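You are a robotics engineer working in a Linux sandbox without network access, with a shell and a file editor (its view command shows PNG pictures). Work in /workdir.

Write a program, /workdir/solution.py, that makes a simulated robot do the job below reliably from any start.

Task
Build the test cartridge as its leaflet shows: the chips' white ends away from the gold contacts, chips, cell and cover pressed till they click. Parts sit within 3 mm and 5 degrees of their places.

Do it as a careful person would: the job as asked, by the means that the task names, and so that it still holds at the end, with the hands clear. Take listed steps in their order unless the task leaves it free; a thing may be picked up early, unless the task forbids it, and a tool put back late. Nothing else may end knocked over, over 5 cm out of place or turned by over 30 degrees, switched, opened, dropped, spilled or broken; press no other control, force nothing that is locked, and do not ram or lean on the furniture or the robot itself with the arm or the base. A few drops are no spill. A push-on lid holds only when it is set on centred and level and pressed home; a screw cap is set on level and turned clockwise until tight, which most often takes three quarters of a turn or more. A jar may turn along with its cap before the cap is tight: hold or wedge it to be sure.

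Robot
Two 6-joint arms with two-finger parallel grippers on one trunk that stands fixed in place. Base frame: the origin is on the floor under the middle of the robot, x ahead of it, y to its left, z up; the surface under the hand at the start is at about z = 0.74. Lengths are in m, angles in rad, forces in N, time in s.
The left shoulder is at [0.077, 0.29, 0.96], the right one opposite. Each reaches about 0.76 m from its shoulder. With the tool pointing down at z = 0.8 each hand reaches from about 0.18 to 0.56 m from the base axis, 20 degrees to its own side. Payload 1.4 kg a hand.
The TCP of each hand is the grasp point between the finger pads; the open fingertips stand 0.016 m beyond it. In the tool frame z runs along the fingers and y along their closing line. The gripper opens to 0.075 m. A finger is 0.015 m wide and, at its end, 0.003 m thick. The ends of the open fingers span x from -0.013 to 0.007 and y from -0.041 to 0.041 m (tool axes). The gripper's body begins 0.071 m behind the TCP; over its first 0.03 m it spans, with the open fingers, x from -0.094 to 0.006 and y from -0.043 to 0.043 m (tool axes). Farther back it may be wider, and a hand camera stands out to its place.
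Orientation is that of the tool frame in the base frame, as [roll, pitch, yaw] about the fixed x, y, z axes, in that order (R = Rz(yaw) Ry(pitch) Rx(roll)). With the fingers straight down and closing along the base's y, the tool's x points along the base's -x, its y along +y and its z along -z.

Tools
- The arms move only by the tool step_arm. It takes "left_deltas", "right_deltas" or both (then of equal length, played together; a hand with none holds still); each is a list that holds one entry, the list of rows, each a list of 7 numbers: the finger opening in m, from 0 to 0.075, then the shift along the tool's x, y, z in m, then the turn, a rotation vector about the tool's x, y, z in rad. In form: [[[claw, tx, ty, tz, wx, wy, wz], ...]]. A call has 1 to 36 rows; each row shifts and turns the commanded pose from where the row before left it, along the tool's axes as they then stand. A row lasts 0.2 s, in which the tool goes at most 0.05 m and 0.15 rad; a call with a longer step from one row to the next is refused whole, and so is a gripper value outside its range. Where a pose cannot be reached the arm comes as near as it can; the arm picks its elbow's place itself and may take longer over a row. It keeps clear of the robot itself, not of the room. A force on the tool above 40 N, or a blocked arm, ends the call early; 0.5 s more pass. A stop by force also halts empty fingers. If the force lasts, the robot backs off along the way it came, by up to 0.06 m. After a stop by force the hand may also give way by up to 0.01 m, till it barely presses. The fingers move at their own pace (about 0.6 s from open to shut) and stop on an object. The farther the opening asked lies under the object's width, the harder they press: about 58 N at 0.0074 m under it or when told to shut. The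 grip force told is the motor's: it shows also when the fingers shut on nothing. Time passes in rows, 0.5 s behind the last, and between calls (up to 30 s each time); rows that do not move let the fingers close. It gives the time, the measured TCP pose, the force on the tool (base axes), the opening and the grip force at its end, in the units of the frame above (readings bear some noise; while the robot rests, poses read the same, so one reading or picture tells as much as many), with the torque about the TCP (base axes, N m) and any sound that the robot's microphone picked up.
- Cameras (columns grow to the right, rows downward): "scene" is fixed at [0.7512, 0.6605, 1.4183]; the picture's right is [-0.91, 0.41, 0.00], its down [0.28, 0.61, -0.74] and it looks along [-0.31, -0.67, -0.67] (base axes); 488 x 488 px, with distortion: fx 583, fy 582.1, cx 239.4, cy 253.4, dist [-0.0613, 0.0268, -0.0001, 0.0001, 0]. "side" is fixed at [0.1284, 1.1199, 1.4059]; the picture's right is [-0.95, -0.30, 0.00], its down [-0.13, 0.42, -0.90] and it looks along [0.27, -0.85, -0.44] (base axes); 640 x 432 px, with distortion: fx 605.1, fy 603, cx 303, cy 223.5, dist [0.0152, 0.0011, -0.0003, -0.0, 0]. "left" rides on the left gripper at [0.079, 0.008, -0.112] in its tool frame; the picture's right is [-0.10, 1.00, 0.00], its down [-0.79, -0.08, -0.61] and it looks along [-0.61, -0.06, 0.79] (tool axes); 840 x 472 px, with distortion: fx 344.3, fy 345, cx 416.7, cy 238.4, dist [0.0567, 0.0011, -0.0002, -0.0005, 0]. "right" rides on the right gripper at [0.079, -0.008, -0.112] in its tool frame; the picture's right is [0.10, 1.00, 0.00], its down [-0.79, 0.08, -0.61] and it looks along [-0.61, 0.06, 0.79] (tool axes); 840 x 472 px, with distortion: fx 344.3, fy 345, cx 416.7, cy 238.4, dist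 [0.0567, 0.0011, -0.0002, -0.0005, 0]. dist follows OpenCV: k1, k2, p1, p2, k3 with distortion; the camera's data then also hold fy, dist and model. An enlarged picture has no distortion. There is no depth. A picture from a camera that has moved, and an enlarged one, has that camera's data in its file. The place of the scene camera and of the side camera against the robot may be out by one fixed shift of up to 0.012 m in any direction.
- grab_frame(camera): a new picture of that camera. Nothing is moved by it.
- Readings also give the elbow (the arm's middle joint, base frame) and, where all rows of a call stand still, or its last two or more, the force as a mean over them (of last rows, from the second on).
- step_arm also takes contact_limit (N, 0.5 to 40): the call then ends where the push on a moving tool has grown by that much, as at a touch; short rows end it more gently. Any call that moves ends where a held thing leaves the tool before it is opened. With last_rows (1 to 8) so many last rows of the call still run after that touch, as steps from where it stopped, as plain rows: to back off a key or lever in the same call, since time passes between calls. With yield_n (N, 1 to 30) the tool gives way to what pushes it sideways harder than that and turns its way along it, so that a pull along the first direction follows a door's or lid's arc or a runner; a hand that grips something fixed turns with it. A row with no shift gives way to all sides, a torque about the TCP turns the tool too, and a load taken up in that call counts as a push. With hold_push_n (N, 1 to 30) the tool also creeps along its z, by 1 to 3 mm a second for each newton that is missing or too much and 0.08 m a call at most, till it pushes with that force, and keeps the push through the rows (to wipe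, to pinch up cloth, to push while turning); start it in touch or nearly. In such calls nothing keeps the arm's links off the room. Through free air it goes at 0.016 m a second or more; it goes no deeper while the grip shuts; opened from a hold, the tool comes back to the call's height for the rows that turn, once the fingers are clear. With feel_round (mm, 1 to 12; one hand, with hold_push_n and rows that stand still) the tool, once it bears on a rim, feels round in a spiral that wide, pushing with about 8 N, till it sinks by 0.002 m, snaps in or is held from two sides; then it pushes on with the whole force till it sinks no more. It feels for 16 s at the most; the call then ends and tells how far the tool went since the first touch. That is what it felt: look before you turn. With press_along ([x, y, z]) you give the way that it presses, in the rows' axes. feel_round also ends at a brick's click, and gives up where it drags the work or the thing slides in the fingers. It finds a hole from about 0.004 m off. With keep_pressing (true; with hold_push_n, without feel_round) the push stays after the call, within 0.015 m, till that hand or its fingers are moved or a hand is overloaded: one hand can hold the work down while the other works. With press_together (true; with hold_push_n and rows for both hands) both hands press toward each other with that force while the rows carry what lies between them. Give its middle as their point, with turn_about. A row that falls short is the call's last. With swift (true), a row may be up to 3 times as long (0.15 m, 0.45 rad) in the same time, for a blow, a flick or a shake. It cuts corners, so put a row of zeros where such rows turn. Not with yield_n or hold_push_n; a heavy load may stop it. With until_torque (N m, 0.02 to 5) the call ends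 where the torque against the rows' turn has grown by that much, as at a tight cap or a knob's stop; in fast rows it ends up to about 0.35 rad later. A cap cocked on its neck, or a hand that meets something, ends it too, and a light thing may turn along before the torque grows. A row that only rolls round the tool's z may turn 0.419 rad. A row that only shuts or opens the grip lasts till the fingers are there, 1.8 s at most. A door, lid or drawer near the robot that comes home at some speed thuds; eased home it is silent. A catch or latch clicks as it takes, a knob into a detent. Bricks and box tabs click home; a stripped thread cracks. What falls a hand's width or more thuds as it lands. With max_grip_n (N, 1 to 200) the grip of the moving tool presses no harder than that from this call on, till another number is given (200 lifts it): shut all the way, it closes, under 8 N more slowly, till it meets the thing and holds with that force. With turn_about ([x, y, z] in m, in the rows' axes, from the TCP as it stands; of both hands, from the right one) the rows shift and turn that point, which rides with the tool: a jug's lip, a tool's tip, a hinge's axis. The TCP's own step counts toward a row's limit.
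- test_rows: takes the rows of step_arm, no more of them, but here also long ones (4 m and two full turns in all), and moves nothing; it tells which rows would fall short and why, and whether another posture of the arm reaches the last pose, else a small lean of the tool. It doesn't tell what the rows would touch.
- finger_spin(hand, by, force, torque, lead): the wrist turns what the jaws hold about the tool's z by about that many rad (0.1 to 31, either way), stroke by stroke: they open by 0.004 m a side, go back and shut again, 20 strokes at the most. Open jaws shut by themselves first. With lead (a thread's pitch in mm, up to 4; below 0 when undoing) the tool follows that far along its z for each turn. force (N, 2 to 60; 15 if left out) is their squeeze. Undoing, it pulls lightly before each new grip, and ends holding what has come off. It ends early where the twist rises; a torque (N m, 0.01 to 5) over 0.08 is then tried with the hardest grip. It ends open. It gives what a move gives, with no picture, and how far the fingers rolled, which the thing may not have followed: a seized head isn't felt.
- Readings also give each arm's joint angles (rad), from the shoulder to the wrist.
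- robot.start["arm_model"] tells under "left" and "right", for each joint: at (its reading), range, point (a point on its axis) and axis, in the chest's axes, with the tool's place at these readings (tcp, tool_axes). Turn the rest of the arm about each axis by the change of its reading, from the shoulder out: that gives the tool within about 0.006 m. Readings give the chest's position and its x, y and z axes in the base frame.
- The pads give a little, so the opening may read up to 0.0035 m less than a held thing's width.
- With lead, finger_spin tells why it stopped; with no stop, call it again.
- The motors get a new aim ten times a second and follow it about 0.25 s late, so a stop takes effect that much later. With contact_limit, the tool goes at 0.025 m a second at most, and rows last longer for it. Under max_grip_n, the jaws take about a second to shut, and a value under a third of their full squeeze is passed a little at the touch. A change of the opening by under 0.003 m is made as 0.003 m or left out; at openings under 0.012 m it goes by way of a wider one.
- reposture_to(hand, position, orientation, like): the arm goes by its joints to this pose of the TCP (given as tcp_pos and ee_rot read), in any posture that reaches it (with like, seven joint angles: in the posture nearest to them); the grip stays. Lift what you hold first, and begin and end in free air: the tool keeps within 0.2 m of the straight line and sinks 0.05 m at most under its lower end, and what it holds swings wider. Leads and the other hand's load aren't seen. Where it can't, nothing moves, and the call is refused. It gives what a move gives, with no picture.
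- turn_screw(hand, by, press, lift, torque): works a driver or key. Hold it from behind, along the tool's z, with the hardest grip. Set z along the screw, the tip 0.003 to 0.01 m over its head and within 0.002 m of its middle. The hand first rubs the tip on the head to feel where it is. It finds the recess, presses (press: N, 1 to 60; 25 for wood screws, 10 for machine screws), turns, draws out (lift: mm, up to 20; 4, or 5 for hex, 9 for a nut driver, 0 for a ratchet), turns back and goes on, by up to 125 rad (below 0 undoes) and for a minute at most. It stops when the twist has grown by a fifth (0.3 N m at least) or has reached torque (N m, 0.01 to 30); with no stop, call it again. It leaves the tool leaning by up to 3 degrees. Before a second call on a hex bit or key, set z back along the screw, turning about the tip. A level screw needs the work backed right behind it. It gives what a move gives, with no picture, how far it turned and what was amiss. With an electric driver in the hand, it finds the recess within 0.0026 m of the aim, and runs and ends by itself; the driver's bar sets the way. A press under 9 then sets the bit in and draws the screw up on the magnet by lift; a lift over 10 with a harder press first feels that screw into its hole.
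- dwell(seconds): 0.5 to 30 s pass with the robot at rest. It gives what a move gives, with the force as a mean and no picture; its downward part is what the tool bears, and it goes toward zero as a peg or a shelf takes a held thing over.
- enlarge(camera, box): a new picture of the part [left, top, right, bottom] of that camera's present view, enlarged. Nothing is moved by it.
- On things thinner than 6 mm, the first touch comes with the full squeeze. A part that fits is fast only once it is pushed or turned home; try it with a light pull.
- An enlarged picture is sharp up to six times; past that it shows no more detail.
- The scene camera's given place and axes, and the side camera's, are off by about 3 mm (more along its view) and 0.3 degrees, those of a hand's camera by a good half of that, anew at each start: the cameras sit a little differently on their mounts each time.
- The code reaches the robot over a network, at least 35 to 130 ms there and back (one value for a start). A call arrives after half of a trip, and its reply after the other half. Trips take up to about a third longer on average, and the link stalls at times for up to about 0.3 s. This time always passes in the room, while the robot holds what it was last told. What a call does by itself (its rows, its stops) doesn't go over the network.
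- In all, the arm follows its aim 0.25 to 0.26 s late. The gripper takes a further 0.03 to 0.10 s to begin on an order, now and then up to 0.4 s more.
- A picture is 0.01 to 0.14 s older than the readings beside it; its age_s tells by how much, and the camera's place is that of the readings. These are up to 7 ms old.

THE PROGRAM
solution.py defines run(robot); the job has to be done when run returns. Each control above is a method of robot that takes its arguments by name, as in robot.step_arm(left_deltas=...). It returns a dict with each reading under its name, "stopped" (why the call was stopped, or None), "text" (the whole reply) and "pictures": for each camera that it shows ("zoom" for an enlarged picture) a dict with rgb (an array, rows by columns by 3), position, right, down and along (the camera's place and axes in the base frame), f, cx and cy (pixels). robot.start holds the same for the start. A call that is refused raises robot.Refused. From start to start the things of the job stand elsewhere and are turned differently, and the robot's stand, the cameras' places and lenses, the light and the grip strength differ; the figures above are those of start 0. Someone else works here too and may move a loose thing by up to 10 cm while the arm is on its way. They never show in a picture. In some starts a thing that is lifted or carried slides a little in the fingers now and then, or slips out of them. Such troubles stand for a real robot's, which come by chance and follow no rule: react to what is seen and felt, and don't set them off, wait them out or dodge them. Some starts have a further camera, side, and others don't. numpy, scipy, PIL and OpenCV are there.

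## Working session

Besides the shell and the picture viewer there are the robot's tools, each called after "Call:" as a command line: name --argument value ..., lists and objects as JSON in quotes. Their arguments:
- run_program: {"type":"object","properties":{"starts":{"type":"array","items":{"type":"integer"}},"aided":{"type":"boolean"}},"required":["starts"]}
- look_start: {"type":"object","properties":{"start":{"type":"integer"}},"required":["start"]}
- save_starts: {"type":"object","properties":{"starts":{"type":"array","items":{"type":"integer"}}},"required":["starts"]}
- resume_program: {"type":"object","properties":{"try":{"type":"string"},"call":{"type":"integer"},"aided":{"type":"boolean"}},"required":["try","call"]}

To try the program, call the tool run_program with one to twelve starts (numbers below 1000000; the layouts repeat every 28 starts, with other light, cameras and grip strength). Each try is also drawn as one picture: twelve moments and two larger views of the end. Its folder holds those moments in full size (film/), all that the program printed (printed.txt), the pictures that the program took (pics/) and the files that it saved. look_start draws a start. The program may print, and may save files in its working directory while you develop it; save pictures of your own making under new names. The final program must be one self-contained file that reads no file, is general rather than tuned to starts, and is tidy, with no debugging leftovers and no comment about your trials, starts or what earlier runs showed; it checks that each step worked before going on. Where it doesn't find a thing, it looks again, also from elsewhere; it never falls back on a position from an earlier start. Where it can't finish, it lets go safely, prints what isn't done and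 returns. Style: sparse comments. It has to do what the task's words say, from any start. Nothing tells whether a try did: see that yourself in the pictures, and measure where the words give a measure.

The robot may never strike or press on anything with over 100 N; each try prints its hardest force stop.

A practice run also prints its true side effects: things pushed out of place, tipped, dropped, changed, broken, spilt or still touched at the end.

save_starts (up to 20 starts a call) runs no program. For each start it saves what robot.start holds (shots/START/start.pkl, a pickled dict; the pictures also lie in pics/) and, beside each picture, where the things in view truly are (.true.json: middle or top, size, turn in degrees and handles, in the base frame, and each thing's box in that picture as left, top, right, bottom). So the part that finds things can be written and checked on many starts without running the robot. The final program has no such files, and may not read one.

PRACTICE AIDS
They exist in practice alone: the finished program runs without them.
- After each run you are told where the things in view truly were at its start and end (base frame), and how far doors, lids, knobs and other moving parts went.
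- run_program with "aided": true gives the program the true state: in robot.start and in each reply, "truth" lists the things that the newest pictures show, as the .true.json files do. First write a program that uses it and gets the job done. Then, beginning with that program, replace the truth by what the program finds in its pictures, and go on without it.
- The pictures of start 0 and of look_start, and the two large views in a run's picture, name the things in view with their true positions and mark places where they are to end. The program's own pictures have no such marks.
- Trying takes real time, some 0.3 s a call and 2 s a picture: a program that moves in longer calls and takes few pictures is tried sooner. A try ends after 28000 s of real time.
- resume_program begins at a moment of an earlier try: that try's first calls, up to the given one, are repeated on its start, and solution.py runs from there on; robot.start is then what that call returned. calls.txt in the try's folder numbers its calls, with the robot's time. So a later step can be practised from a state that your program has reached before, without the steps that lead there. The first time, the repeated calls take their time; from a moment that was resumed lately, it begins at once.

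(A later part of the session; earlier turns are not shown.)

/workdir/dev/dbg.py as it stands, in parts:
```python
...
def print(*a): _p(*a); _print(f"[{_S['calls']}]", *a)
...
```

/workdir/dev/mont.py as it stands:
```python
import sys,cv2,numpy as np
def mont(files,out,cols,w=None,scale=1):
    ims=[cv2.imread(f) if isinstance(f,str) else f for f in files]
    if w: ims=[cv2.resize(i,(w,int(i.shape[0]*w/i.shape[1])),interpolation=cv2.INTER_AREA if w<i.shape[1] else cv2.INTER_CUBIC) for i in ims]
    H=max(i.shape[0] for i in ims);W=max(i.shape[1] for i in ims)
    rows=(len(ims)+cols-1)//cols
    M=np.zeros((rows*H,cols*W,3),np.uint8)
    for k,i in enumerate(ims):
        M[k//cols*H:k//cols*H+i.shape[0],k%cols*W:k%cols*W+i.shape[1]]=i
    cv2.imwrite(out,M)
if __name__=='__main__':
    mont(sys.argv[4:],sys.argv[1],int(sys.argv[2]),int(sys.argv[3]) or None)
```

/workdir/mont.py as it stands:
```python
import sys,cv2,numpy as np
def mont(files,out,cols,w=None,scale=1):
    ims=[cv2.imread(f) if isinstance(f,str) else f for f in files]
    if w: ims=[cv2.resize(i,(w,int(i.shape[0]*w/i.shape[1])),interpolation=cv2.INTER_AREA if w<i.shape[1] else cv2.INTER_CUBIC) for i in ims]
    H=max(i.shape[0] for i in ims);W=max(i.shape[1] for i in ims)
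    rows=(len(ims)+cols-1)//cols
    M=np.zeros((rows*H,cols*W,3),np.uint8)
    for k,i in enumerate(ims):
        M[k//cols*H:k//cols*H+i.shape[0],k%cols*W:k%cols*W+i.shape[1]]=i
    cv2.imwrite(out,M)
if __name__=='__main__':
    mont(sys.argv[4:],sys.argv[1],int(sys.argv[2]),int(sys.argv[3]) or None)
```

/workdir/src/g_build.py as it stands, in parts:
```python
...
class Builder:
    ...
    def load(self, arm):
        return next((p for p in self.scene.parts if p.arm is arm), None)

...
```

Call:
run_program --starts '[10,12,13,14,15,16]'

```text
start 10: the program ran to its end; ended at 398 s after 325 calls; force stops 0; side effects: none; picture: runs/034_start10/film.png
truly, at the start (base frame, m): cartridge board middle [0.573, 0.205, 0.767], turned -90.0 degrees; program chip middle [0.517, 0.198, 0.756], turned 44.0 degrees; picture chip middle [0.387, 0.095, 0.745], turned 2.0 degrees; memory chip middle [0.429, 0.217, 0.756], turned -158.0 degrees; logic chip middle [0.48, -0.105, 0.763], turned -90.0 degrees; coin cell middle [0.48, -0.175, 0.763], turned -90.0 degrees; cartridge cover middle [0.573, -0.165, 0.761], turned -90.0 degrees
truly, at the end (base frame, m): cartridge board middle [0.511, 0.02, 0.762], turned -90.0 degrees; program chip middle [0.515, 0.065, 0.765], turned -90.0 degrees; picture chip middle [0.515, 0.042, 0.765], turned -90.0 degrees; memory chip middle [0.515, 0.019, 0.765], turned -90.0 degrees; logic chip middle [0.515, 0.0, 0.765], turned -90.0 degrees; coin cell middle [0.516, -0.022, 0.765], turned -90.0 degrees; cartridge cover middle [0.511, 0.02, 0.764], turned -90.0 degrees
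[325] The cartridge is built.

start 12: the program ran to its end; ended at 528 s after 404 calls; force stops 0; side effects: none; picture: runs/034_start12/film.png
truly, at the start (base frame, m): cartridge board middle [0.573, 0.255, 0.767], turned -90.0 degrees; program chip middle [0.555, 0.359, 0.752], turned 150.0 degrees; picture chip middle [0.4, -0.001, 0.745], turned -3.0 degrees; memory chip middle [0.513, 0.222, 0.756], turned 49.0 degrees; logic chip middle [0.48, -0.055, 0.763], turned -90.0 degrees; coin cell middle [0.48, -0.125, 0.763], turned -90.0 degrees; cartridge cover middle [0.573, -0.115, 0.761], turned -90.0 degrees
truly, at the end (base frame, m): cartridge board middle [0.51, 0.07, 0.762], turned -90.0 degrees; program chip middle [0.514, 0.115, 0.766], turned -90.0 degrees; picture chip middle [0.514, 0.092, 0.766], turned -90.0 degrees; memory chip middle [0.515, 0.069, 0.765], turned -90.0 degrees; logic chip middle [0.515, 0.051, 0.765], turned -90.0 degrees; coin cell middle [0.516, 0.028, 0.765], turned -90.0 degrees; cartridge cover middle [0.51, 0.07, 0.764], turned -90.0 degrees
[48] Trouble: stopped in row 6 (left hand): the held thing left the tool; the commanded pose is now the measured one
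[318] Trouble: the cover is not where it was
[339] Trouble: stopped in row 1 (right hand): the held thing left the tool; the commanded pose is now the measured one
[404] The cartridge is built.

start 13: the program ran to its end; ended at 372 s after 307 calls; force stops 0; side effects: none; picture: runs/034_start13/film.png
truly, at the start (base frame, m): cartridge board middle [0.573, 0.255, 0.767], turned -90.0 degrees; program chip middle [0.437, 0.105, 0.756], turned -39.0 degrees; picture chip middle [0.389, 0.188, 0.745], turned -42.0 degrees; memory chip middle [0.428, -0.014, 0.756], turned -26.0 degrees; logic chip middle [0.48, -0.055, 0.763], turned -90.0 degrees; coin cell middle [0.48, -0.125, 0.763], turned -90.0 degrees; cartridge cover middle [0.591, -0.071, 0.761], turned 134.0 degrees; cartridge bottom shell middle [0.51, 0.07, 0.757], turned -90.0 degrees; cartridge kit board middle [0.525, 0.07, 0.751], turned -90.0 degrees
truly, at the end (base frame, m): cartridge board middle [0.51, 0.069, 0.762], turned -90.0 degrees; program chip middle [0.514, 0.114, 0.765], turned -90.0 degrees; picture chip middle [0.514, 0.091, 0.765], turned -90.0 degrees; memory chip middle [0.514, 0.068, 0.765], turned -90.0 degrees; logic chip middle [0.514, 0.05, 0.765], turned -90.0 degrees; coin cell middle [0.516, 0.027, 0.765], turned -90.0 degrees; cartridge cover middle [0.51, 0.07, 0.764], turned -90.0 degrees
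[266] Trouble: the cover is not where it was
[307] The cartridge is built.

start 14: the program ran to its end; ended at 1498 s after 907 calls; force stops 0; side effects: none; picture: runs/034_start14/film.png
truly, at the start (base frame, m): cartridge board middle [0.573, 0.205, 0.767], turned -90.0 degrees; program chip middle [0.406, 0.082, 0.749], turned -55.0 degrees; picture chip middle [0.433, 0.032, 0.756], turned 94.0 degrees; memory chip middle [0.452, 0.129, 0.764], turned 93.0 degrees; logic chip middle [0.48, -0.105, 0.763], turned -90.0 degrees; coin cell middle [0.48, -0.175, 0.763], turned -90.0 degrees; cartridge cover middle [0.573, -0.165, 0.761], turned -90.0 degrees
truly, at the end (base frame, m): cartridge board middle [0.378, -0.013, 0.779], turned -89.0 degrees; program chip middle [0.408, 0.083, 0.748], turned -33.0 degrees; picture chip middle [0.383, 0.009, 0.782], turned -89.0 degrees; memory chip middle [0.399, 0.109, 0.775], turned -122.0 degrees; logic chip middle [0.312, -0.089, 0.778], turned -123.0 degrees; coin cell middle [0.285, -0.158, 0.773], turned -131.0 degrees; cartridge cover middle [0.358, -0.195, 0.766], turned -122.0 degrees
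[108] Trouble: the memory chip slipped out of the fingers
[121] Trouble: there is no way to take the big chip
[140] Trouble: the memory chip is not where it was
[165] Trouble: the memory chip slipped out of the fingers
[255] Trouble: the program chip is not where it was
[318] Trouble: the place for the program chip is not to be seen
[332] Trouble: the board is not where it was
[372] Trouble: the place for the board is not to be seen
[386] Trouble: the bottom shell is not where it was
[531] Trouble: there is no way to take the bottom shell
[612] Trouble: there is no way to take the bottom shell
[630] Trouble: there is no way to take the bottom shell
[744] Trouble: the bottom shell is not where it was
[821] Trouble: there is no way to take the bottom shell
[905] Trouble: the bottom shell is not where it was
[905] Giving up: the bottom shell is not where it was
[907] Not fitted: bottom shell, board, program chip, memory chip, logic chip, coin cell, cover

start 15: the program ran to its end; ended at 437 s after 364 calls; force stops 0; side effects: none; picture: runs/034_start15/film.png
truly, at the start (base frame, m): cartridge board middle [0.573, 0.205, 0.767], turned -90.0 degrees; program chip middle [0.438, 0.156, 0.756], turned 0.0 degrees; picture chip middle [0.406, -0.131, 0.745], turned -10.0 degrees; memory chip middle [0.65, 0.315, 0.745], turned -132.0 degrees; logic chip middle [0.48, -0.105, 0.763], turned -90.0 degrees; coin cell middle [0.48, -0.175, 0.763], turned -90.0 degrees; cartridge cover middle [0.563, -0.148, 0.761], turned 61.0 degrees
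truly, at the end (base frame, m): cartridge board middle [0.51, 0.019, 0.762], turned -90.0 degrees; program chip middle [0.514, 0.064, 0.765], turned -90.0 degrees; picture chip middle [0.515, 0.041, 0.765], turned -90.0 degrees; memory chip middle [0.515, 0.018, 0.765], turned -90.0 degrees; logic chip middle [0.515, 0.0, 0.765], turned -90.0 degrees; coin cell middle [0.517, -0.023, 0.765], turned -90.0 degrees; cartridge cover middle [0.51, 0.02, 0.764], turned -90.0 degrees
[179] Trouble: the memory chip is not where it was
[364] The cartridge is built.

start 16: the program ran to its end; ended at 496 s after 390 calls; force stops 0; side effects: none; picture: runs/034_start16/film.png
truly, at the start (base frame, m): cartridge board middle [0.523, 0.205, 0.767], turned -90.0 degrees; program chip middle [0.344, 0.167, 0.745], turned 6.0 degrees; picture chip middle [0.488, 0.297, 0.756], turned 117.0 degrees; memory chip middle [0.342, 0.251, 0.745], turned -21.0 degrees; logic chip middle [0.43, -0.105, 0.763], turned -90.0 degrees; coin cell middle [0.43, -0.175, 0.763], turned -90.0 degrees; cartridge cover middle [0.557, 0.019, 0.761], turned 80.0 degrees
truly, at the end (base frame, m): cartridge board middle [0.46, 0.02, 0.762], turned -90.0 degrees; program chip middle [0.464, 0.065, 0.765], turned -90.0 degrees; picture chip middle [0.464, 0.042, 0.765], turned -90.0 degrees; memory chip middle [0.464, 0.019, 0.766], turned -90.0 degrees; logic chip middle [0.464, 0.0, 0.765], turned -90.0 degrees; coin cell middle [0.466, -0.022, 0.765], turned -90.0 degrees; cartridge cover middle [0.46, 0.02, 0.764], turned -90.0 degrees
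[390] The cartridge is built.
```

```bash
cd /workdir; cut -c1-200 runs/034_start14/log.txt | head -190
```

```text
[  2] mount left [ 2.  -1.6 -2.4]
[  4] mount right [ 1.7  0.9 -1.9]
[  5] kit [539.1  21.4 751. ] yaw 0 tilt 0 0.0
[  6] search left [ 314.2  139.3 1004.3] yaw -0 tilt 160
[  7] look left wide [17.2  5.3 -2.1  3.2 -0.7  0.5] 0.82 501
[ 10] FOUND bottom shell [524.1  21.4 751. ] yaw 0 tilt 0
[ 11] FOUND board [587.5 206.5 763.5] yaw -0 tilt 0
[ 12] FOUND logic chip [ 494.7 -103.2  758.2] yaw 0 tilt 0
[ 13] FOUND coin cell [ 495.1 -173.7  761.1] yaw 0 tilt 1
[ 14] FOUND cover [ 586.5 -162.4  752.2] yaw 0 tilt 0
[ 14] identify cover [ 586.1 -166.4  751. ] True (2.0s)
[ 15] FOUND big chip [418.1  86.7 751.7] yaw -145 tilt 117
[ 15] identify program chip [423.7  79.3 740. ] True (7.9s)
[ 16] FOUND memory chip [467.4 130.1 758.1] yaw -177 tilt 1
[ 16] identify program chip [477.7 130.  751. ] True (1.1s)
[ 17] identify program chip [ 604.6 -210.2  751. ] False (4.6s)
[ 18] FOUND picture chip [446.5  34.4 752.5] yaw -176 tilt 0
[ 18] identify program chip [459.8  33.4 751. ] True (1.2s)
[ 18] PICK board [587.5 206.5 763.5] yaw -0 tilt 0 t=11 real=51
[ 20]   look left wide [-1.  -6.   1.1  2.7  3.6 -0.9] 0.85 396
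[ 23]   close left w 40.0 [590.5 208.9 783.5] yaw -82 tilt 150
[ 25]   home 1  [ 0.1  0.8  1.9  0.5  0.2 -0. ] look 0.89
[ 28]   gripped 37.4 [-0.1  0.1 -1.2  0.3  0.3  0. ]
[ 30] INSERT board [586.4 201.9 778.3] yaw 8 tilt 2 t=39 real=79
[ 39]   home 3 [0.6 2.  1.9] [ 0.8 -0.4  1.4] [-0.5  0.3  0.7  0.1  0.1 -0.1] look 0.76
[ 41]   misfit [0.7 0.1 0.1] [-0.1 -0.6  0.1  0.   0.1 -0.1]
[ 44] misfit [0.6 0.2 0.1] [ 0.2 -0.5  0.2  0.1  0.1  0. ]
[ 44] PICK picture chip [446.5  34.4 752.5] yaw -176 tilt 0 t=52 real=119
[ 47]   close left w 36.5 [447.3  33.8 770.1] yaw -86 tilt 179
[ 49]   home 1  [ 0.8 -0.   2.4 -0.4  0.1 -0. ] look 0.88
[ 52]   gripped 35.9 [-1.   0.4 -1.1 -0.6 -0.1 -0.1]
[ 54] LAY_DOWN picture chip [447.3  31.7 766.1] yaw -176 tilt 3 t=64 real=139
[ 63] PICK picture chip [395.1  21.7 741. ] yaw -120 tilt 1 t=73 real=158
[ 66]   close left w 15.8 [395.2  23.3 763.5] yaw -120 tilt 160
[ 72]   home 3 [0.4 1.4 3.2] [ 1.1  0.9 -0.2] [ 0.2 -0.7 -0.   0.1  0.4 -0.1] look 0.88
[ 75]   gripped 13.3 [-0.1 -1.3  0.   0.   0.3 -0.2]
[ 77] INSERT picture chip [392.7  20.3 754.4] yaw -120 tilt 2 t=87 real=183
[ 86]   home 3 [0.5 1.3 2.7] [ 0.5 -0.2 -0.2] [-0.4 -0.   0.2  0.1 -0.  -0.1] look 0.79
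[ 88]   misfit [0.2 4.8 0.3] [-0.1  0.   4.8  0.3 -0.2 -0.1]
[ 91]   *** heard: snap
[ 92]   bear True [-4.  2.  7.] [ 3. -2. 13.] [ 1. -1. 16.] grip 51 [526.9  42.  786.6] yaw 0 tilt 159
[ 95] misfit [0.3 0.4 0.4] [ 0.3  0.   0.4  0.1 -0.4 -0. ]
[ 95] PICK memory chip [467.4 130.1 758.1] yaw -177 tilt 1 t=107 real=235
[ 98]   close left w 15.8 [463.2 129.2 777.8] yaw 3 tilt 156
[100]   home 1  [-0.6  0.6  2.1 -0.6  0.1  0.1] look 0.87
[105]   gripped 14.8 [ 0.6  0.1 -1.4 -0.5  0.1  0.2]
[107] LAY_DOWN memory chip [461.6 126.5 767.7] yaw -178 tilt 3 t=120 real=257
[108]   STOP stopped in row 5 (left hand): the held thing left the tool; the commanded pose is now the 
[108] Trouble: the memory chip slipped out of the fingers
[108] RECOVER t=122 real=261
[112]   RESTATE
[113] search left [396.5 123.8 904.9] yaw -0 tilt 175
[114] look left wide [ 3.6  4.8 -6.3  0.7 -0.8 -1.2] 0.58 823
[116] look again left wide [ -4.    2.2 -12.   -0.8  -3.7  -0.5] 0.85 1076
[119] find memory chip False [-1.   0.7 -1.5  0.2  0.2 -0.2] 0.05 15
[120] find memory chip False [-1.2  5.2 -1.9  5.3  5.3 -8.5] 0.23 36
[121] FOUND big chip [415.3  98.3 750.3] yaw -109 tilt 95
[121] identify program chip [420.8  83.9 740. ] True (3.6s)
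[121] PICK big chip [418.1  86.7 751.7] yaw -145 tilt 117 t=137 real=288
[121] Trouble: there is no way to take the big chip
[121] RECOVER t=137 real=288
[124] search left [374.7  82.2 902.8] yaw -0 tilt 175
[125] look left wide [ 1.   3.1 -6.4  0.5 -1.  -0.7] 0.70 734
[127] look again left wide [-4.   1.1 -5.1 -0.1 -2.1 -0.1] 0.83 816
[130] find memory chip False [-0.   2.7 -2.5  0.   0.1  0.6] 0.23 23
[131] find memory chip True [ -0.4   0.7  -5.3   1.5   2.5 -13.1] 0.51 99
[131] FOUND memory chip [443.  124.9 784.7] yaw -176 tilt 2
[131] PICK memory chip [443.  124.9 784.7] yaw -176 tilt 2 t=155 real=317
[133]   look left wide [ 9.7  0.1 -4.5  0.4 -3.  -1.5] 0.77 418
[135]   look again left wide [-1.6 -0.1 -5.3 -0.7 -1.5 -0.5] 0.88 490
[138]   find memory chip False [-1.7 -0.3  4.4  5.3 -5.1 25.3] 0.12 49
[140]   find memory chip False [-4.  -8.7 11.8 -1.2 -1.9 -6.9] 0.10 16
[140] Trouble: the memory chip is not where it was
[140] RECOVER t=166 real=337
[143] search left [395.8 125.4 904.5] yaw -0 tilt 175
[145] find memory chip False [-1.   0.3 -1.5 -0.1  0.4 -0.3] 0.06 24
[146] find memory chip False [ 6.3  0.8 -2.1 -1.   0.6 -1.3] 0.20 33
[147] identify program chip [426.6  78.3 740. ] False (3.1s)
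[148] FOUND memory chip [467.1 129.6 757.6] yaw -177 tilt 7
[148] identify program chip [467.4 127.6 751. ] True (1.3s)
[148] PICK memory chip [467.1 129.6 757.6] yaw -177 tilt 7 t=176 real=362
[150]   look left wide [ 6.6  2.4 -5.5 -0.7 -1.8 -1.2] 0.85 1696
[153]   close left w 15.8 [465.5 129.5 778. ] yaw 2 tilt 176
[159]   home 3 [ 4.5  3.7 -1.8] [ 1.7 -0.4 -0. ] [-0.5 -0.6  1.5 -0.2 -0.2  0. ] look 0.86
[162]   gripped 14.8 [-0.1 -0.9 -1.1  0.2  0.4  0. ]
[164] LAY_DOWN memory chip [465.4 127.6 770.4] yaw -177 tilt 7 t=198 real=395
[165]   STOP stopped in row 22 (left hand): the held thing left the tool; the commanded pose is now the
[165] Trouble: the memory chip slipped out of the fingers
[165] RECOVER t=204 real=412
[169]   RESTATE
[170] search left [355.5 133.  903.2] yaw -0 tilt 175
[171] look left wide [0. 0. 0. 0. 0. 0.] 0.03 24
[173] look again left wide [0. 0. 0. 0. 0. 0.] 0.05 34
[174] find memory chip False [ 0.1  0.   0.1  0.  -0.  -0. ] 0.00 1
[175] find memory chip False [-0.2  0.3 -0.   2.6  0.6 -4.3] 0.06 17
[176] identify program chip [ 364.2 -186.1  740. ] False (2.7s)
[177] identify program chip [405.9 -38.7 740. ] False (3.6s)
[178] identify program chip [326.2 -79.9 740. ] False (3.4s)
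[179] identify program chip [525.7 214.4 751. ] False (3.3s)
[180] identify program chip [ 599.3 -147.9  751. ] False (3.0s)
[181] search left [ 317.   139.5 1004.9] yaw -0 tilt 160
[182] look left wide [0. 0. 0. 0. 0. 0.] 0.05 36
[184] look again left wide [0. 0. 0. 0. 0. 0.] 0.08 58
[185] find memory chip False [-0.3 -1.2  0.2 -0.   0.   0.9] 0.01 1
[186] find memory chip False [-3.2  0.5 -2.4  2.8  0.3 -6.3] 0.11 24
[187] identify program chip [448.6 281.7 751. ] False (3.1s)
[188] identify program chip [600.6  49.3 751. ] False (3.1s)
[189] identify program chip [ 326.  -198.2  740. ] False (3.0s)
[190] identify program chip [595.5 276.2 751. ] False (3.7s)
[191] identify program chip [ 445.2 -230.   751. ] False (3.9s)
[193] search right [ 314.3 -130.1 1003.9] yaw 0 tilt 160
[194] look right wide [0. 0. 0. 0. 0. 0.] 0.09 54
[196] look again right wide [0. 0. 0. 0. 0. 0.] 0.09 64
[197] find memory chip False [ 0.3 -0.7 -0.   0.   0.  -0.1] 0.01 1
[198] find memory chip False [-0.7 -0.6 -1.1  2.7  1.1 -5.1] 0.10 17
[199] identify program chip [512.4  50.6 761. ] False (4.0s)
[200] identify program chip [513.2 -18.1 761. ] False (4.0s)
[201] identify program chip [ 429.9 -132.4  740. ] False (3.9s)
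[202] identify program chip [464.1 147.8 751. ] False (4.0s)
[203] identify program chip [ 400.6 -163.8  740. ] False (3.9s)
[205] search left [ 407.4  260.7 1005. ] yaw -0 tilt 160
[206] look left wide [0. 0. 0. 0. 0. 0.] 0.04 29
[208] look again left wide [0. 0. 0. 0. 0. 0.] 0.09 57
[209] find memory chip False [-0.2 -0.1 -0.1 -0.   0.   0.2] 0.00 2
[210] identify program chip [613.5  97.9 751. ] False (4.2s)
[211] identify program chip [493.  256.7 751. ] False (4.0s)
[212] identify program chip [428.7  39.2 740. ] False (3.2s)
[213] identify program chip [548.5 288.7 751. ] False (3.9s)
[214] identify program chip [497.9 179.1 751. ] False (3.7s)
[216] search right [ 257.   -89.9 1020. ] yaw 45 tilt 165
[217] look right wide [0. 0. 0. 0. 0. 0.] 0.03 14
[219] look again right wide [0. 0. 0. 0. 0. 0.] 0.03 11
[220] find memory chip False [-0.  0. -0.  0.  0.  0.] 0.00 0
[221] find memory chip False [ 1.3 -1.8 -1.1  2.5  0.8 -3.8] 0.15 20
[222] identify program chip [ 377.1 -127.6  740. ] False (3.8s)
[223] identify program chip [369.1 -15.3 740. ] False (3.7s)
[224] identify program chip [ 499.  -173.6  751. ] False (3.8s)
[225] identify program chip [ 614.2 -247.3  751. ] False (3.8s)
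[226] identify program chip [397.9 135.  740. ] False (4.4s)
[227] search right [ 403.6 -120.6 1004.3] yaw 0 tilt 160
[228] look right wide [0. 0. 0. 0. 0. 0.] 0.09 59
[230] look again right wide [0. 0. 0. 0. 0. 0.] 0.09 72
[231] find memory chip False [-0.3  0.7  0.  -0.  -0.   0.3] 0.01 4
[232] find memory chip False [-0.4 -0.6 -1.   2.4  0.7 -2.8] 0.17 27
[233] identify program chip [431. 181. 740.] False (3.8s)
[234] identify program chip [441.6 239.  751. ] False (3.1s)
[235] identify program chip [556.  107.1 751. ] False (4.0s)
[236] identify program chip [593.7 167.2 751. ] False (3.9s)
[237] identify program chip [ 576.6 -111.6  751. ] False (3.1s)
[239] search left [ 259.5  379.3 1022.2] yaw 0 tilt 165
[240] look left wide [0. 0. 0. 0. 0. 0.] 0.05 27
[242] look again left wide [0. 0. 0. 0. 0. 0.] 0.10 48
[243] find memory chip False [-0.8 -0.9  0.1  0.2 -0.  -2.9] 0.08 7
[244] find memory chip False [ 0.7  0.9 -0.   2.6  0.6 -1.9] 0.06 15
[245] identify program chip [622.1 -32.9 751. ] False (3.2s)
[246] identify program chip [256.1  18.1 740. ] False (3.6s)
[247] identify program chip [336.4 121.3 740. ] False (3.7s)
[248] FOUND program chip [402.4  57.2 743.4] yaw -34 tilt 10
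[248] identify program chip [393.   59.4 740. ] True (3.9s)
[248] PICK program chip [402.4  57.2 743.4] yaw -34 tilt 10 t=380 real=782
[250]   look left wide [0. 0. 0. 0. 0. 0.] 0.02 16
[252]   look again left wide [0. 0. 0. 0. 0. 0.] 0.01 11
[253]   find program chip False [ 2.   2.1  0.7 -7.  -6.8  0.8] 0.06 18
[254]   look again left wide [0. 0. 0. 0. 0. 0.] 0.02 15
[255]   find program chip False [-2.8 -4.1 -4.7 -6.8 -6.8  1. ] 0.08 23
[255] Trouble: the program chip is not where it was
[255] RECOVER t=403 real=800
[258] search left [356.6  55.4 904. ] yaw -0 tilt 175
[259] look left wide [0. 0. 0. 0. 0. 0.] 0.03 16
[261] look again left wide [0. 0. 0. 0. 0. 0.] 0.06 46
[262] find program chip False [-1.  -1.9 -0.9 -7.2 -6.8 -0.3] 0.02 2
[263] find memory chip False [-2.8 -0.5 -2.9  2.4  0.7 -5. ] 0.04 23
[264] identify program chip [ 294.  -141.9  740. ] False (3.0s)
[265] identify program chip [ 363.2 -236.4  740. ] False (3.7s)
[266] identify program chip [604.7 237.5 751. ] False (3.9s)
[267] identify program chip [410.3   3.3 740. ] False (3.5s)
[268] identify program chip [ 494.2 -102.7  751. ] False (3.9s)
[269] search left [ 318.1  140.2 1005. ] yaw 0 tilt 160
[270] look left wide [0. 0. 0. 0. 0. 0.] 0.05 35
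[272] look again left wide [0. 0. 0. 0. 0. 0.] 0.07 45
[273] find program chip False [0. 0. 0. 0. 0. 0.] 0.00 0
[274] find program chip False [-0.1  0.6 -0.9 -7.2 -6.9 -0.7] 0.10 15
[275] find memory chip False [0.1 0.2 0.  0.  0.  0.1] 0.00 0
[276] find memory chip False [-2.7  1.4 -2.3  2.8  0.3 -6.6] 0.11 24
[277] identify program chip [354.6  52.6 740. ] False (3.2s)
[278] identify program chip [ 350.2 -154.5  740. ] False (4.0s)
[279] identify program chip [375.8  97.8 740. ] False (3.5s)
[280] identify program chip [504.1 145.6 751. ] False (3.8s)
[281] identify program chip [534.1  42.  761. ] False (3.7s)
[283] search right [ 313.5 -132.7 1004.5] yaw 0 tilt 160
```

View /workdir/runs/034_start14/film.png

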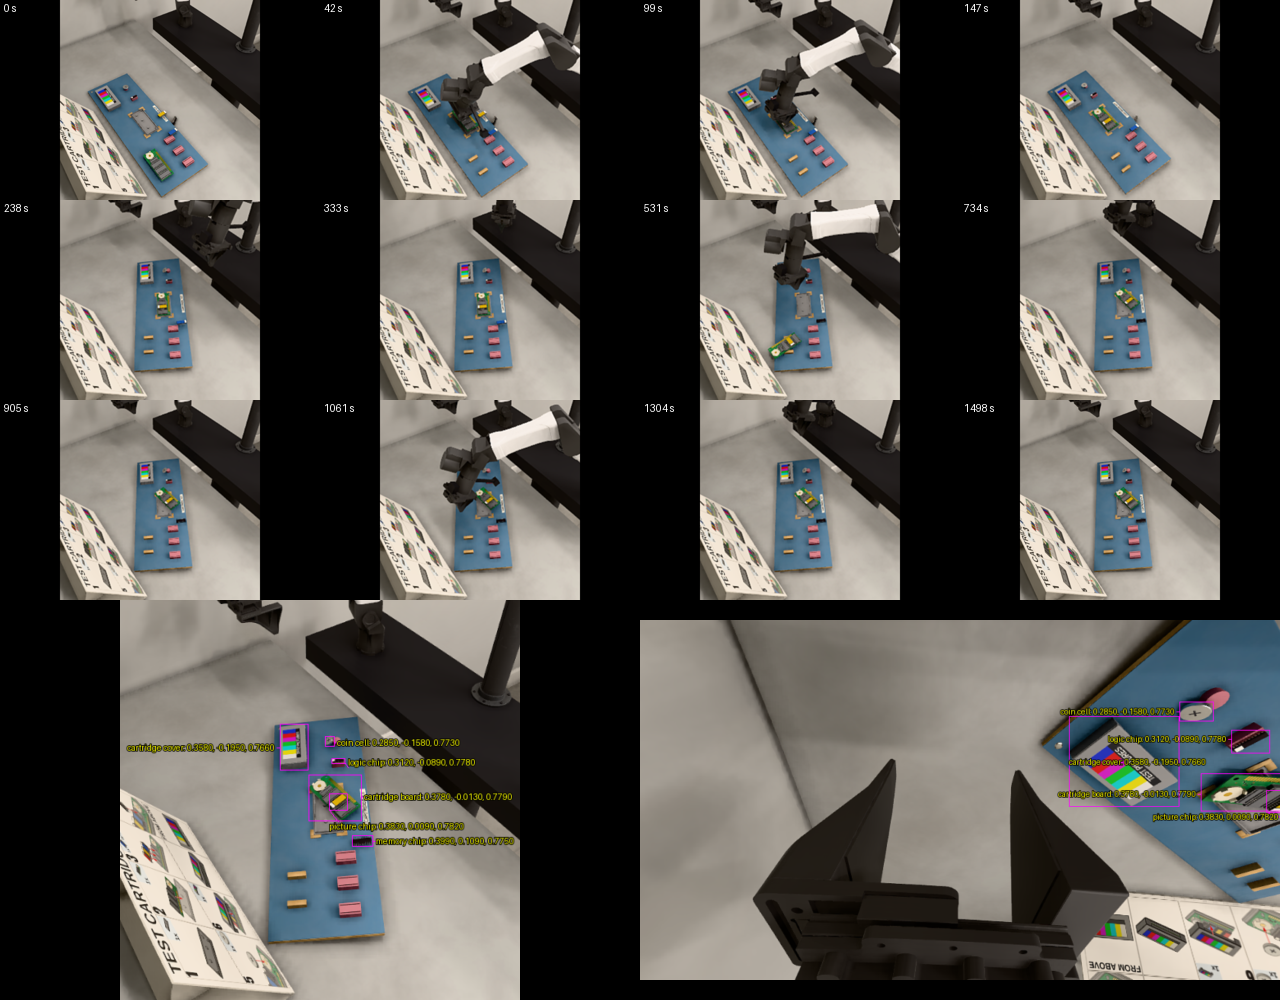

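```bash
cd /workdir; ls runs/034_start14/pics | awk -F_ '$1>=14 && $1<=175' | grep png | tr '\n' ' '; sed -n '95,112p;158,168p' runs/034_start14/calls.txt | cut -c1-200
```

```text
014_zoom.png 015_zoom.png 016_zoom.png 017_zoom.png 019_zoom.png 020_zoom.png 023_left.png 025_left.png 026_zoom.png 028_zoom.png 031_zoom.png 034_zoom.png 037_left.png 038_zoom.png 040_zoom.png 042_zoom.png 045_zoom.png 047_zoom.png 050_zoom.png 053_left.png 054_zoom.png 056_zoom.png 058_zoom.png 062_zoom.png 065_left.png 066_zoom.png 068_left.png 072_zoom.png 075_left.png 076_zoom.png 078_zoom.png 080_zoom.png 083_zoom.png 085_zoom.png 088_zoom.png 091_left.png 092_zoom.png 094_zoom.png 096_zoom.png 099_zoom.png 101_zoom.png 109_zoom.png 112_left.png 113_zoom.png 115_zoom.png 117_zoom.png 119_zoom.png 123_zoom.png 131_left.png 133_left.png 136_left.png 137_zoom.png 138_zoom.png 139_zoom.png 144_left.png 146_left.png 148_left.png 150_zoom.png 151_zoom.png 153_left.png 156_left.png 158_left.png 159_zoom.png 160_left.png 161_zoom.png 166_left.png 167_zoom.png 168_zoom.png 169_zoom.png 170_zoom.png 173_left.png 175_left.png 95 107.4 s enlarge
96 112.3 s step_arm
97 112.3 s grab_frame
98 112.6 s enlarge
99 115.2 s step_arm
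100 115.3 s enlarge
101 116.4 s step_arm
102 116.5 s enlarge
103 117.4 s step_arm
104 117.5 s enlarge
105 119.0 s step_arm
106 120.0 s step_arm
107 120.1 s enlarge
108 122.4 s step_arm
109 123.2 s step_arm
110 124.2 s step_arm
111 128.6 s step_arm
112 129.4 s reposture_to
158 194.0 s step_arm
159 194.1 s enlarge
160 195.2 s step_arm
161 195.3 s enlarge
162 196.8 s step_arm
163 198.0 s step_arm
164 198.1 s enlarge
165 204.1 s step_arm
166 204.8 s step_arm
167 205.8 s step_arm
168 211.2 s step_arm
```

```bash
cd /workdir; cd runs/034_start14; ls o*.jpg | awk '{print}' | tr '\n' ' ' | cut -c1-1500; cd ../..; cat dev/dbg.py | head -150
```

```text
o007_1.jpg o014_2.jpg o015_3.jpg o016_4.jpg o017_5.jpg o018_6.jpg o018_7.jpg o020_8.jpg o025_9.jpg o028_0.jpg o039_1.jpg o041_2.jpg o044_3.jpg o049_4.jpg o052_5.jpg o072_6.jpg o075_7.jpg o086_8.jpg o088_9.jpg o095_0.jpg o100_1.jpg o105_2.jpg o114_3.jpg o116_4.jpg o119_5.jpg o120_6.jpg o121_7.jpg o121_8.jpg o125_9.jpg o127_0.jpg o130_1.jpg o131_2.jpg o131_3.jpg o133_4.jpg o135_5.jpg o138_6.jpg o140_7.jpg o145_8.jpg o146_9.jpg o147_0.jpg o148_1.jpg o148_2.jpg o150_3.jpg o159_4.jpg o162_5.jpg o171_6.jpg o173_7.jpg o174_8.jpg o175_9.jpg o176_0.jpg o177_1.jpg o178_2.jpg o179_3.jpg o180_4.jpg o180_5.jpg o182_6.jpg o184_7.jpg o185_8.jpg o186_9.jpg o187_0.jpg o188_1.jpg o189_2.jpg o190_3.jpg o191_4.jpg o191_5.jpg o194_6.jpg o196_7.jpg o197_8.jpg o198_9.jpg o199_0.jpg o200_1.jpg o201_2.jpg o202_3.jpg o203_4.jpg o203_5.jpg o206_6.jpg o208_7.jpg o209_8.jpg o210_9.jpg o211_0.jpg o212_1.jpg o213_2.jpg o214_3.jpg o214_4.jpg o217_5.jpg o219_6.jpg o220_7.jpg o221_8.jpg o222_9.jpg o223_0.jpg o224_1.jpg o225_2.jpg o226_3.jpg o226_4.jpg o228_5.jpg o230_6.jpg o231_7.jpg o232_8.jpg o233_9.jpg o234_0.jpg o235_1.jpg o236_2.jpg o237_3.jpg o237_4.jpg o240_5.jpg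 o242_6.jpg o243_7.jpg o244_8.jpg o245_9.jpg o246_0.jpg o247_1.jpg o248_2.jpg o248_3.jpg o250_4.jpg o252_5.jpg o253_6.jpg o254_7.jpg o255_8.jpg o259_9.jpg o261_0.jpg o262_1.jpg o263_2.jpg o264_3.jpg o265_4.jpg o266_5.jpg o267_6.jpg o268_7.jpg o268_8.jpg o270_9.jpg o272_0.jpg o273_1.jpg o274_2.jpg o275_3.jpg o276_4.jpg o277_5.jpg o278_6.jpg o279


# ======== development tail: tracing
import time as _time, pickle as _pickle, traceback as _tb
np.set_printoptions(precision=1, suppress=True, linewidth=200)
_S = dict(calls=0, k=0, t0=_time.time(), depth=0, b=None)
_print = print
def _p(*a): _print(f"[{_S['calls']:3d}]" + '  ' * _S['depth'], *a, file=open('log.txt', 'a'))
def print(*a): _p(*a); _print(f"[{_S['calls']}]", *a)
def _overlay(pic, bodies):
    d = Drawing(pic, bodies); e = d.outline(len(bodies), 4); im = pic.rgb[:, :, ::-1].copy()
    for u, v in np.rint(e['uv']).astype(int): im[v, u] = (255, 0, 255)
    return im
def _snap(pic, tag, extra=()):
    sc = _S['b'].scene; im = _overlay(pic, sc.bodies() + list(extra))
    cv2.putText(im, f"{_S['calls']} {tag}", (5, 22), 0, .7, (255, 0, 255), 2)
    _S['k'] += 1; cv2.imwrite(f"o{_S['calls']:03d}_{_S['k'] % 10}.jpg", im)
def _dump(tag, **kw):
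    _pickle.dump({k: (dict(v.__dict__, rgb=cv2.imencode('.jpg', v.rgb[:, :, ::-1], [1, 95])[1]) if isinstance(v, Picture) else v) for k, v in kw.items()}, open(f"d{_S['calls']:03d}_{tag}.pkl", 'wb'))
def _state():
    sc = _S['b'].scene
    return dict(kit=sc.kit, fastened=[k.name for k in sc.fastened], parts=[(p.kind.name, p.T, p.built, p.arm and p.arm.hand) for p in sc.parts], arms={h: (a.T, a.width()) for h, a in sc.arms.items()})
def _wrap(cls, name):
    def deco(f):
        old = getattr(cls, name)
        setattr(cls, name, lambda self, *a, **k: f(old, self, *a, **k))
    return deco
def _desc(T): return f"{T[:3,3]} yaw {heading(T) if T[2,2]>0 else np.arctan2(-T[0,1],T[1,1])/DEG:.0f} tilt {tilt(T):.0f}"
@_wrap(Link, 'call')
def _(old, self, control, **kw):
    t = _time.time(); r = old(self, control, **kw); _S['calls'] += 1; _S[control] = _S.get(control, 0) + _time.time() - t
    for l in r['text'].split('\n'):
        if l.startswith('heard'): _p('***', l)
        elif control in ('step_arm', 'reposture_to') and not l.startswith(('left_', 'right_', 'chest', 'time', 'right joints', 'left joints', 'stopped')): _p('TEXT', l[:230])
    if control == 'reposture_to': _p('RESTATE')
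    if r.get('stopped'): _p('STOP', r['stopped'][:90])
    return r
@_wrap(Builder, '__init__')
def _(old, self, robot): _S['b'] = self; old(self, robot)
@_wrap(Arm, 'calibrate')
def _(old, self):
    m = self.mount; old(self); _p('mount', self.hand, self.mount[:3, 3] - m[:3, 3])
@_wrap(Scene, 'find_kit')
def _(old, self, pic):
    old(self, pic); _p('kit', None if self.kit is None else _desc(self.kit) + ' %.1f' % heading(self.kit))
_fit = fit_pose
def fit_pose(*a, **k):
    _S['fit'] = _fit(*a, **k); return _S['fit']
@_wrap(Scene, 'look')
def _(old, self, arm, focus=None, on_board=False, slack=0):
    T = arm.T; pic = old(self, arm, focus, on_board, slack); f = _S['fit']; d = gap(T, arm.T); _S['look'] = f; _S['pic'] = _S['wide'] = pic
    if focus is None and (not f.sure(.6) or norm(d[:3]) > 4 or slack and norm(d[:3]) > 1.5) or f.points > 25 and not f.sure(.5) or norm(d[:3]) > 4 and focus is not None:
        _p('look' + ' again' * bool(slack), arm.hand, 'wide' if focus is None else 'zoom', d, '%.2f' % f.score, f.points); _snap(pic, 'look')
    return pic
@_wrap(Scene, 'fit')
def _(old, self, *a):
    _S['pfit'] = old(self, *a); return _S['pfit']
@_wrap(Scene, 'find')
def _(old, self, part, pic, spread, turning):
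    T = part.T; st = _state(); f = old(self, part, pic, spread, turning); ok = f.sure(); _S['pic'] = pic
    if not f.sure(.62) or norm(gap(T, f.T)[:3]) > 4 or norm(gap(T, f.T)[3:]) > 6:
        _p('find', part.kind.name, ok, gap(T, f.T), '%.2f' % f.score, f.points); _snap(pic, 'find', [(part.kind.shape, part.T)])
    _dump('find', pic=pic, state=st, name=part.kind.name, T=T, spread=spread, turning=turning, result=(f.T, f.score, f.points))
    return f
@_wrap(Scene, 'read_chip')
def _(old, self, part, pic, spread, turning):
    T, k = part.T, part.kind; _dump('read', pic=pic, state=_state(), name=k.name, T=T, spread=spread, turning=turning); ok = old(self, part, pic, spread, turning)
    if not ok or k is not part.kind or norm(gap(T, part.T)) > 5: _p('read', ok, k.name, '->', part.kind.name, gap(T, part.T)); _snap(pic, 'read')
    return ok
@_wrap(Scene, 'identify')
def _(old, self, pic, kinds, spot):
    t = _time.time(); st = _state(); ok = old(self, pic, kinds, spot)
    _p('identify', kinds[0].name, spot, ok, '(%.1fs)' % (_time.time() - t)); _snap(pic, 'identify')
    _dump('ident', pic=pic, state=st, kinds=[k.name for k in kinds], spot=spot)
    return ok
@_wrap(Scene, 'add')
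def _(old, self, part): old(self, part); _p('FOUND', part.kind.name, _desc(part.T))
@_wrap(Scene, 'search')
def _(old, self, arm, kinds, patience):
    _p('search', arm.hand, _desc(arm.T)); old(self, arm, kinds, patience); _S['pic'] = _S['wide']; _snap(_S['pic'], 'searched')
    _dump('wide', pic=_S['pic'], state=_state())
@_wrap(Builder, 'home')
def _(old, self, arm, now, target, marks, back, tolerance, observe):
    log = []
    def obs():
        observe(); log.append(gap(target(), now()))
    try: return old(self, arm, now, target, marks, back, tolerance, obs)
    finally:
        _p('home', len(log), ' '.join(str(g[:3]) for g in log[:-1]), log[-1] if log else '', 'look %.2f' % _S['look'].score); _snap(_S['pic'], 'home')
@_wrap(Builder, 'misfit')
def _(old, self, part):
    m = old(self, part)
    if m[0] < 8 and m != _S.get('m'): _p('misfit', np.array(m), gap(self.scene.seat(part.kind), part.T)); _snap(_S['pic'], 'misfit')
    _S['m'] = m
    return m
@_wrap(Builder, 'close_on')
def _(old, self, arm, part, G, width, back):
    _p('close', arm.hand, 'w', width, _desc(part.T @ G))
    try: old(self, arm, part, G, width, back)
    finally: _p('gripped %.1f' % arm.width(), gap(part.T @ G, arm.T)); _snap(_S['pic'], 'gripped')
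@_wrap(Builder, 'bear_down')
def _(old, self, arm, part, force):
    log, push = [], arm.push
    def p(*a, **k):
        r = push(*a, **k); log.append(str(np.array(arm.reading('wrist_force')).round())); return r
    arm.push = p; f0 = np.array(arm.reading('wrist_force')).round(); T0 = arm.T
    try: old(self, arm, part, force); ok = part.clicked
    finally: del arm.push
    _p('bear', ok, f0, *log, 'grip %.0f' % arm.reading('grip_force'), _desc(T0))
_KINDS = {k.name: k for k in sum(STEPS, []) + [UNREAD_CHIP]}
def _save():
    b = _S['b']; sc = b.scene
    if _S.get('saved') == _S['calls']: return
    _S['saved'] = _S['calls']
    if not _S.get('start'): _S['start'] = 1; _pickle.dump(b.link.robot.start if not _S.get('resumed') else _S['resumed'], open('start.pkl', 'wb'))
    _pickle.dump(dict(kit=sc.kit, fastened=[k.name for k in sc.fastened], parked=[a.hand for a in b.parked], readings={k: v for k, v in b.link.readings.items() if k != 'pictures'},
        parts=[(p.kind.name, p.lying, p.built, p.arm and p.arm.hand, p.held) for p in sc.parts],
        arms={h: dict(T=a.T, aim=a.aim, claw=a.claw, mount=a.mount, drift=a.drift, err=dict(a.error.__dict__)) for h, a in sc.arms.items()}), open(f"s{_S['calls']:03d}.pkl", 'wb'))
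def _restore(robot, folder, call):
    class R:
        start = _pickle.load(open(f'/workdir/runs/{folder}/start.pkl', 'rb'))
        def __getattr__(s, n): return getattr(robot, n)
    _S['resumed'] = R.start; b = Builder(R()); st = _pickle.load(open(f'/workdir/runs/{folder}/s{call:03d}.pkl', 'rb')); sc = b.scene
    b.link.readings.update(st['readings']); sc.kit = st['kit']; sc.fastened = [_KINDS[n] for n in st.get('fastened', [])]; b.parked = {b.arms[h] for h in st['parked']}; _S['calls'] = call
    for h, d in st['arms'].items():
        a = b.arms[h]; a.error.__dict__.update(d.pop('err')); a.__dict__.update(d); a.drift = np.r_[a.drift, 0, 0, 0][:6]
    for name, T, built, h, held in st['parts']:
        p = Part(_KINDS[name], T); p.built, p.arm, p.held = built, h and b.arms[h], held
        (sc.fastened.append(p.kind) if built and p.kind.presses else sc.parts.append(p))
    return b
def _trace(name):
    @_wrap(Builder, name)
    def _(old, self, *a, **k):
        _save(); part = a[0] if a and isinstance(a[0], Part) else None
        _p(name.upper(), *([part.kind.name, _desc(part.T)] if part else []), 't=%.0f real=%.0f' % (self.link.readings['time_s'], _time.time() - _S['t0'])); _S['depth'] += 1
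        try: return old(self, *a, **k)
        finally:
            _S['depth'] -= 1
for _n in ('inspect', 'pick', 'lay_down', 'hand_over', 'insert', 'press', 'recover', 'set_aside'): _trace(_n)
_DUMP = False
_run = run
def run(robot):
    try: _run(robot)
    finally: _p('real %.0f' % (_time.time() - _S['t0']), {k: round(_S.get(k, 0)) for k in ('step_arm', 'enlarge', 'grab_frame')}, 'cpu %.0f' % _time.process_time())
```

```bash
cd /workdir; rm -f view/a.png; R=runs/034_start14; python mont.py view/a.png 3 560 $R/o015_3.jpg $R/o016_4.jpg $R/o100_1.jpg $R/o105_2.jpg $R/o116_4.jpg $R/o148_1.jpg $R/o159_4.jpg $R/o162_5.jpg $R/o171_6.jpg
```

```text
(no output)
```

View /workdir/view/a.png

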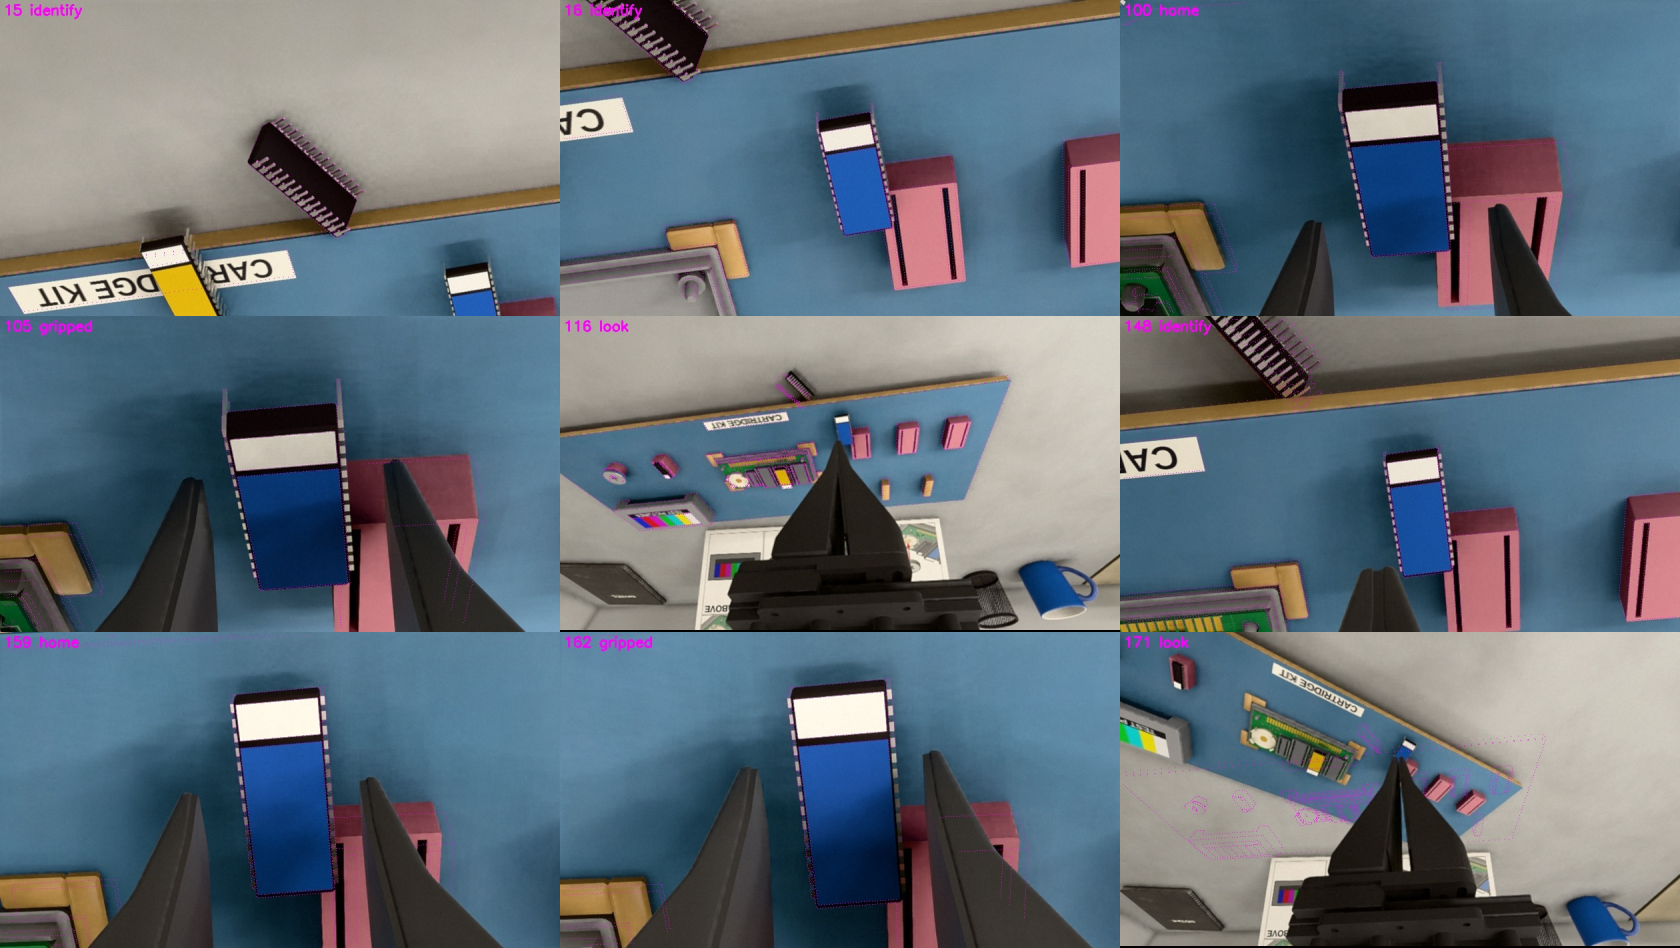

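```bash
cd /workdir; python - <<'E'
import json,glob
for s in range(28):
    T={}
    for f in glob.glob(f'shots/{s}/**/*.true.json',recursive=True):
        d=json.load(open(f))
        for t in (d if isinstance(d,list) else d.get('things',d.get('truth',[]))):
            T[t['name']]=t
    if s==0: print(list(T), T['coin cell'])
    c=T['coin cell']['middle']; kx,ky=c[0]+.045,c[1]+.195
    print(s, f"kit {kx:.3f} {ky:.3f}", *[f"| {n[:3]} {1000*(T[n]['middle'][0]-kx):.0f} {1000*(T[n]['middle'][1]-ky):.0f} {1000*T[n]['middle'][2]:.0f} {T[n].get('turn',T[n].get('turned_deg',T[n].get('yaw_deg')))}" for n in ('program chip','picture chip','memory chip','cartridge cover') if n in T])
E
```

```text
['cartridge board', 'program chip', 'picture chip', 'memory chip', 'logic chip', 'coin cell', 'cartridge cover', 'cartridge bottom shell', 'cartridge kit board'] {'name': 'coin cell', 'centre': [0.48, -0.175, 0.763], 'size': [0.024, 0.024, 0.005], 'yaw': -90.0, 'tilt': 0, 'foot_top_z': [0.761, 0.766], 'box': [168, 259, 193, 277]}Traceback (most recent call last):
  File "<stdin>", line 9, in <module>
KeyError: 'middle'
```

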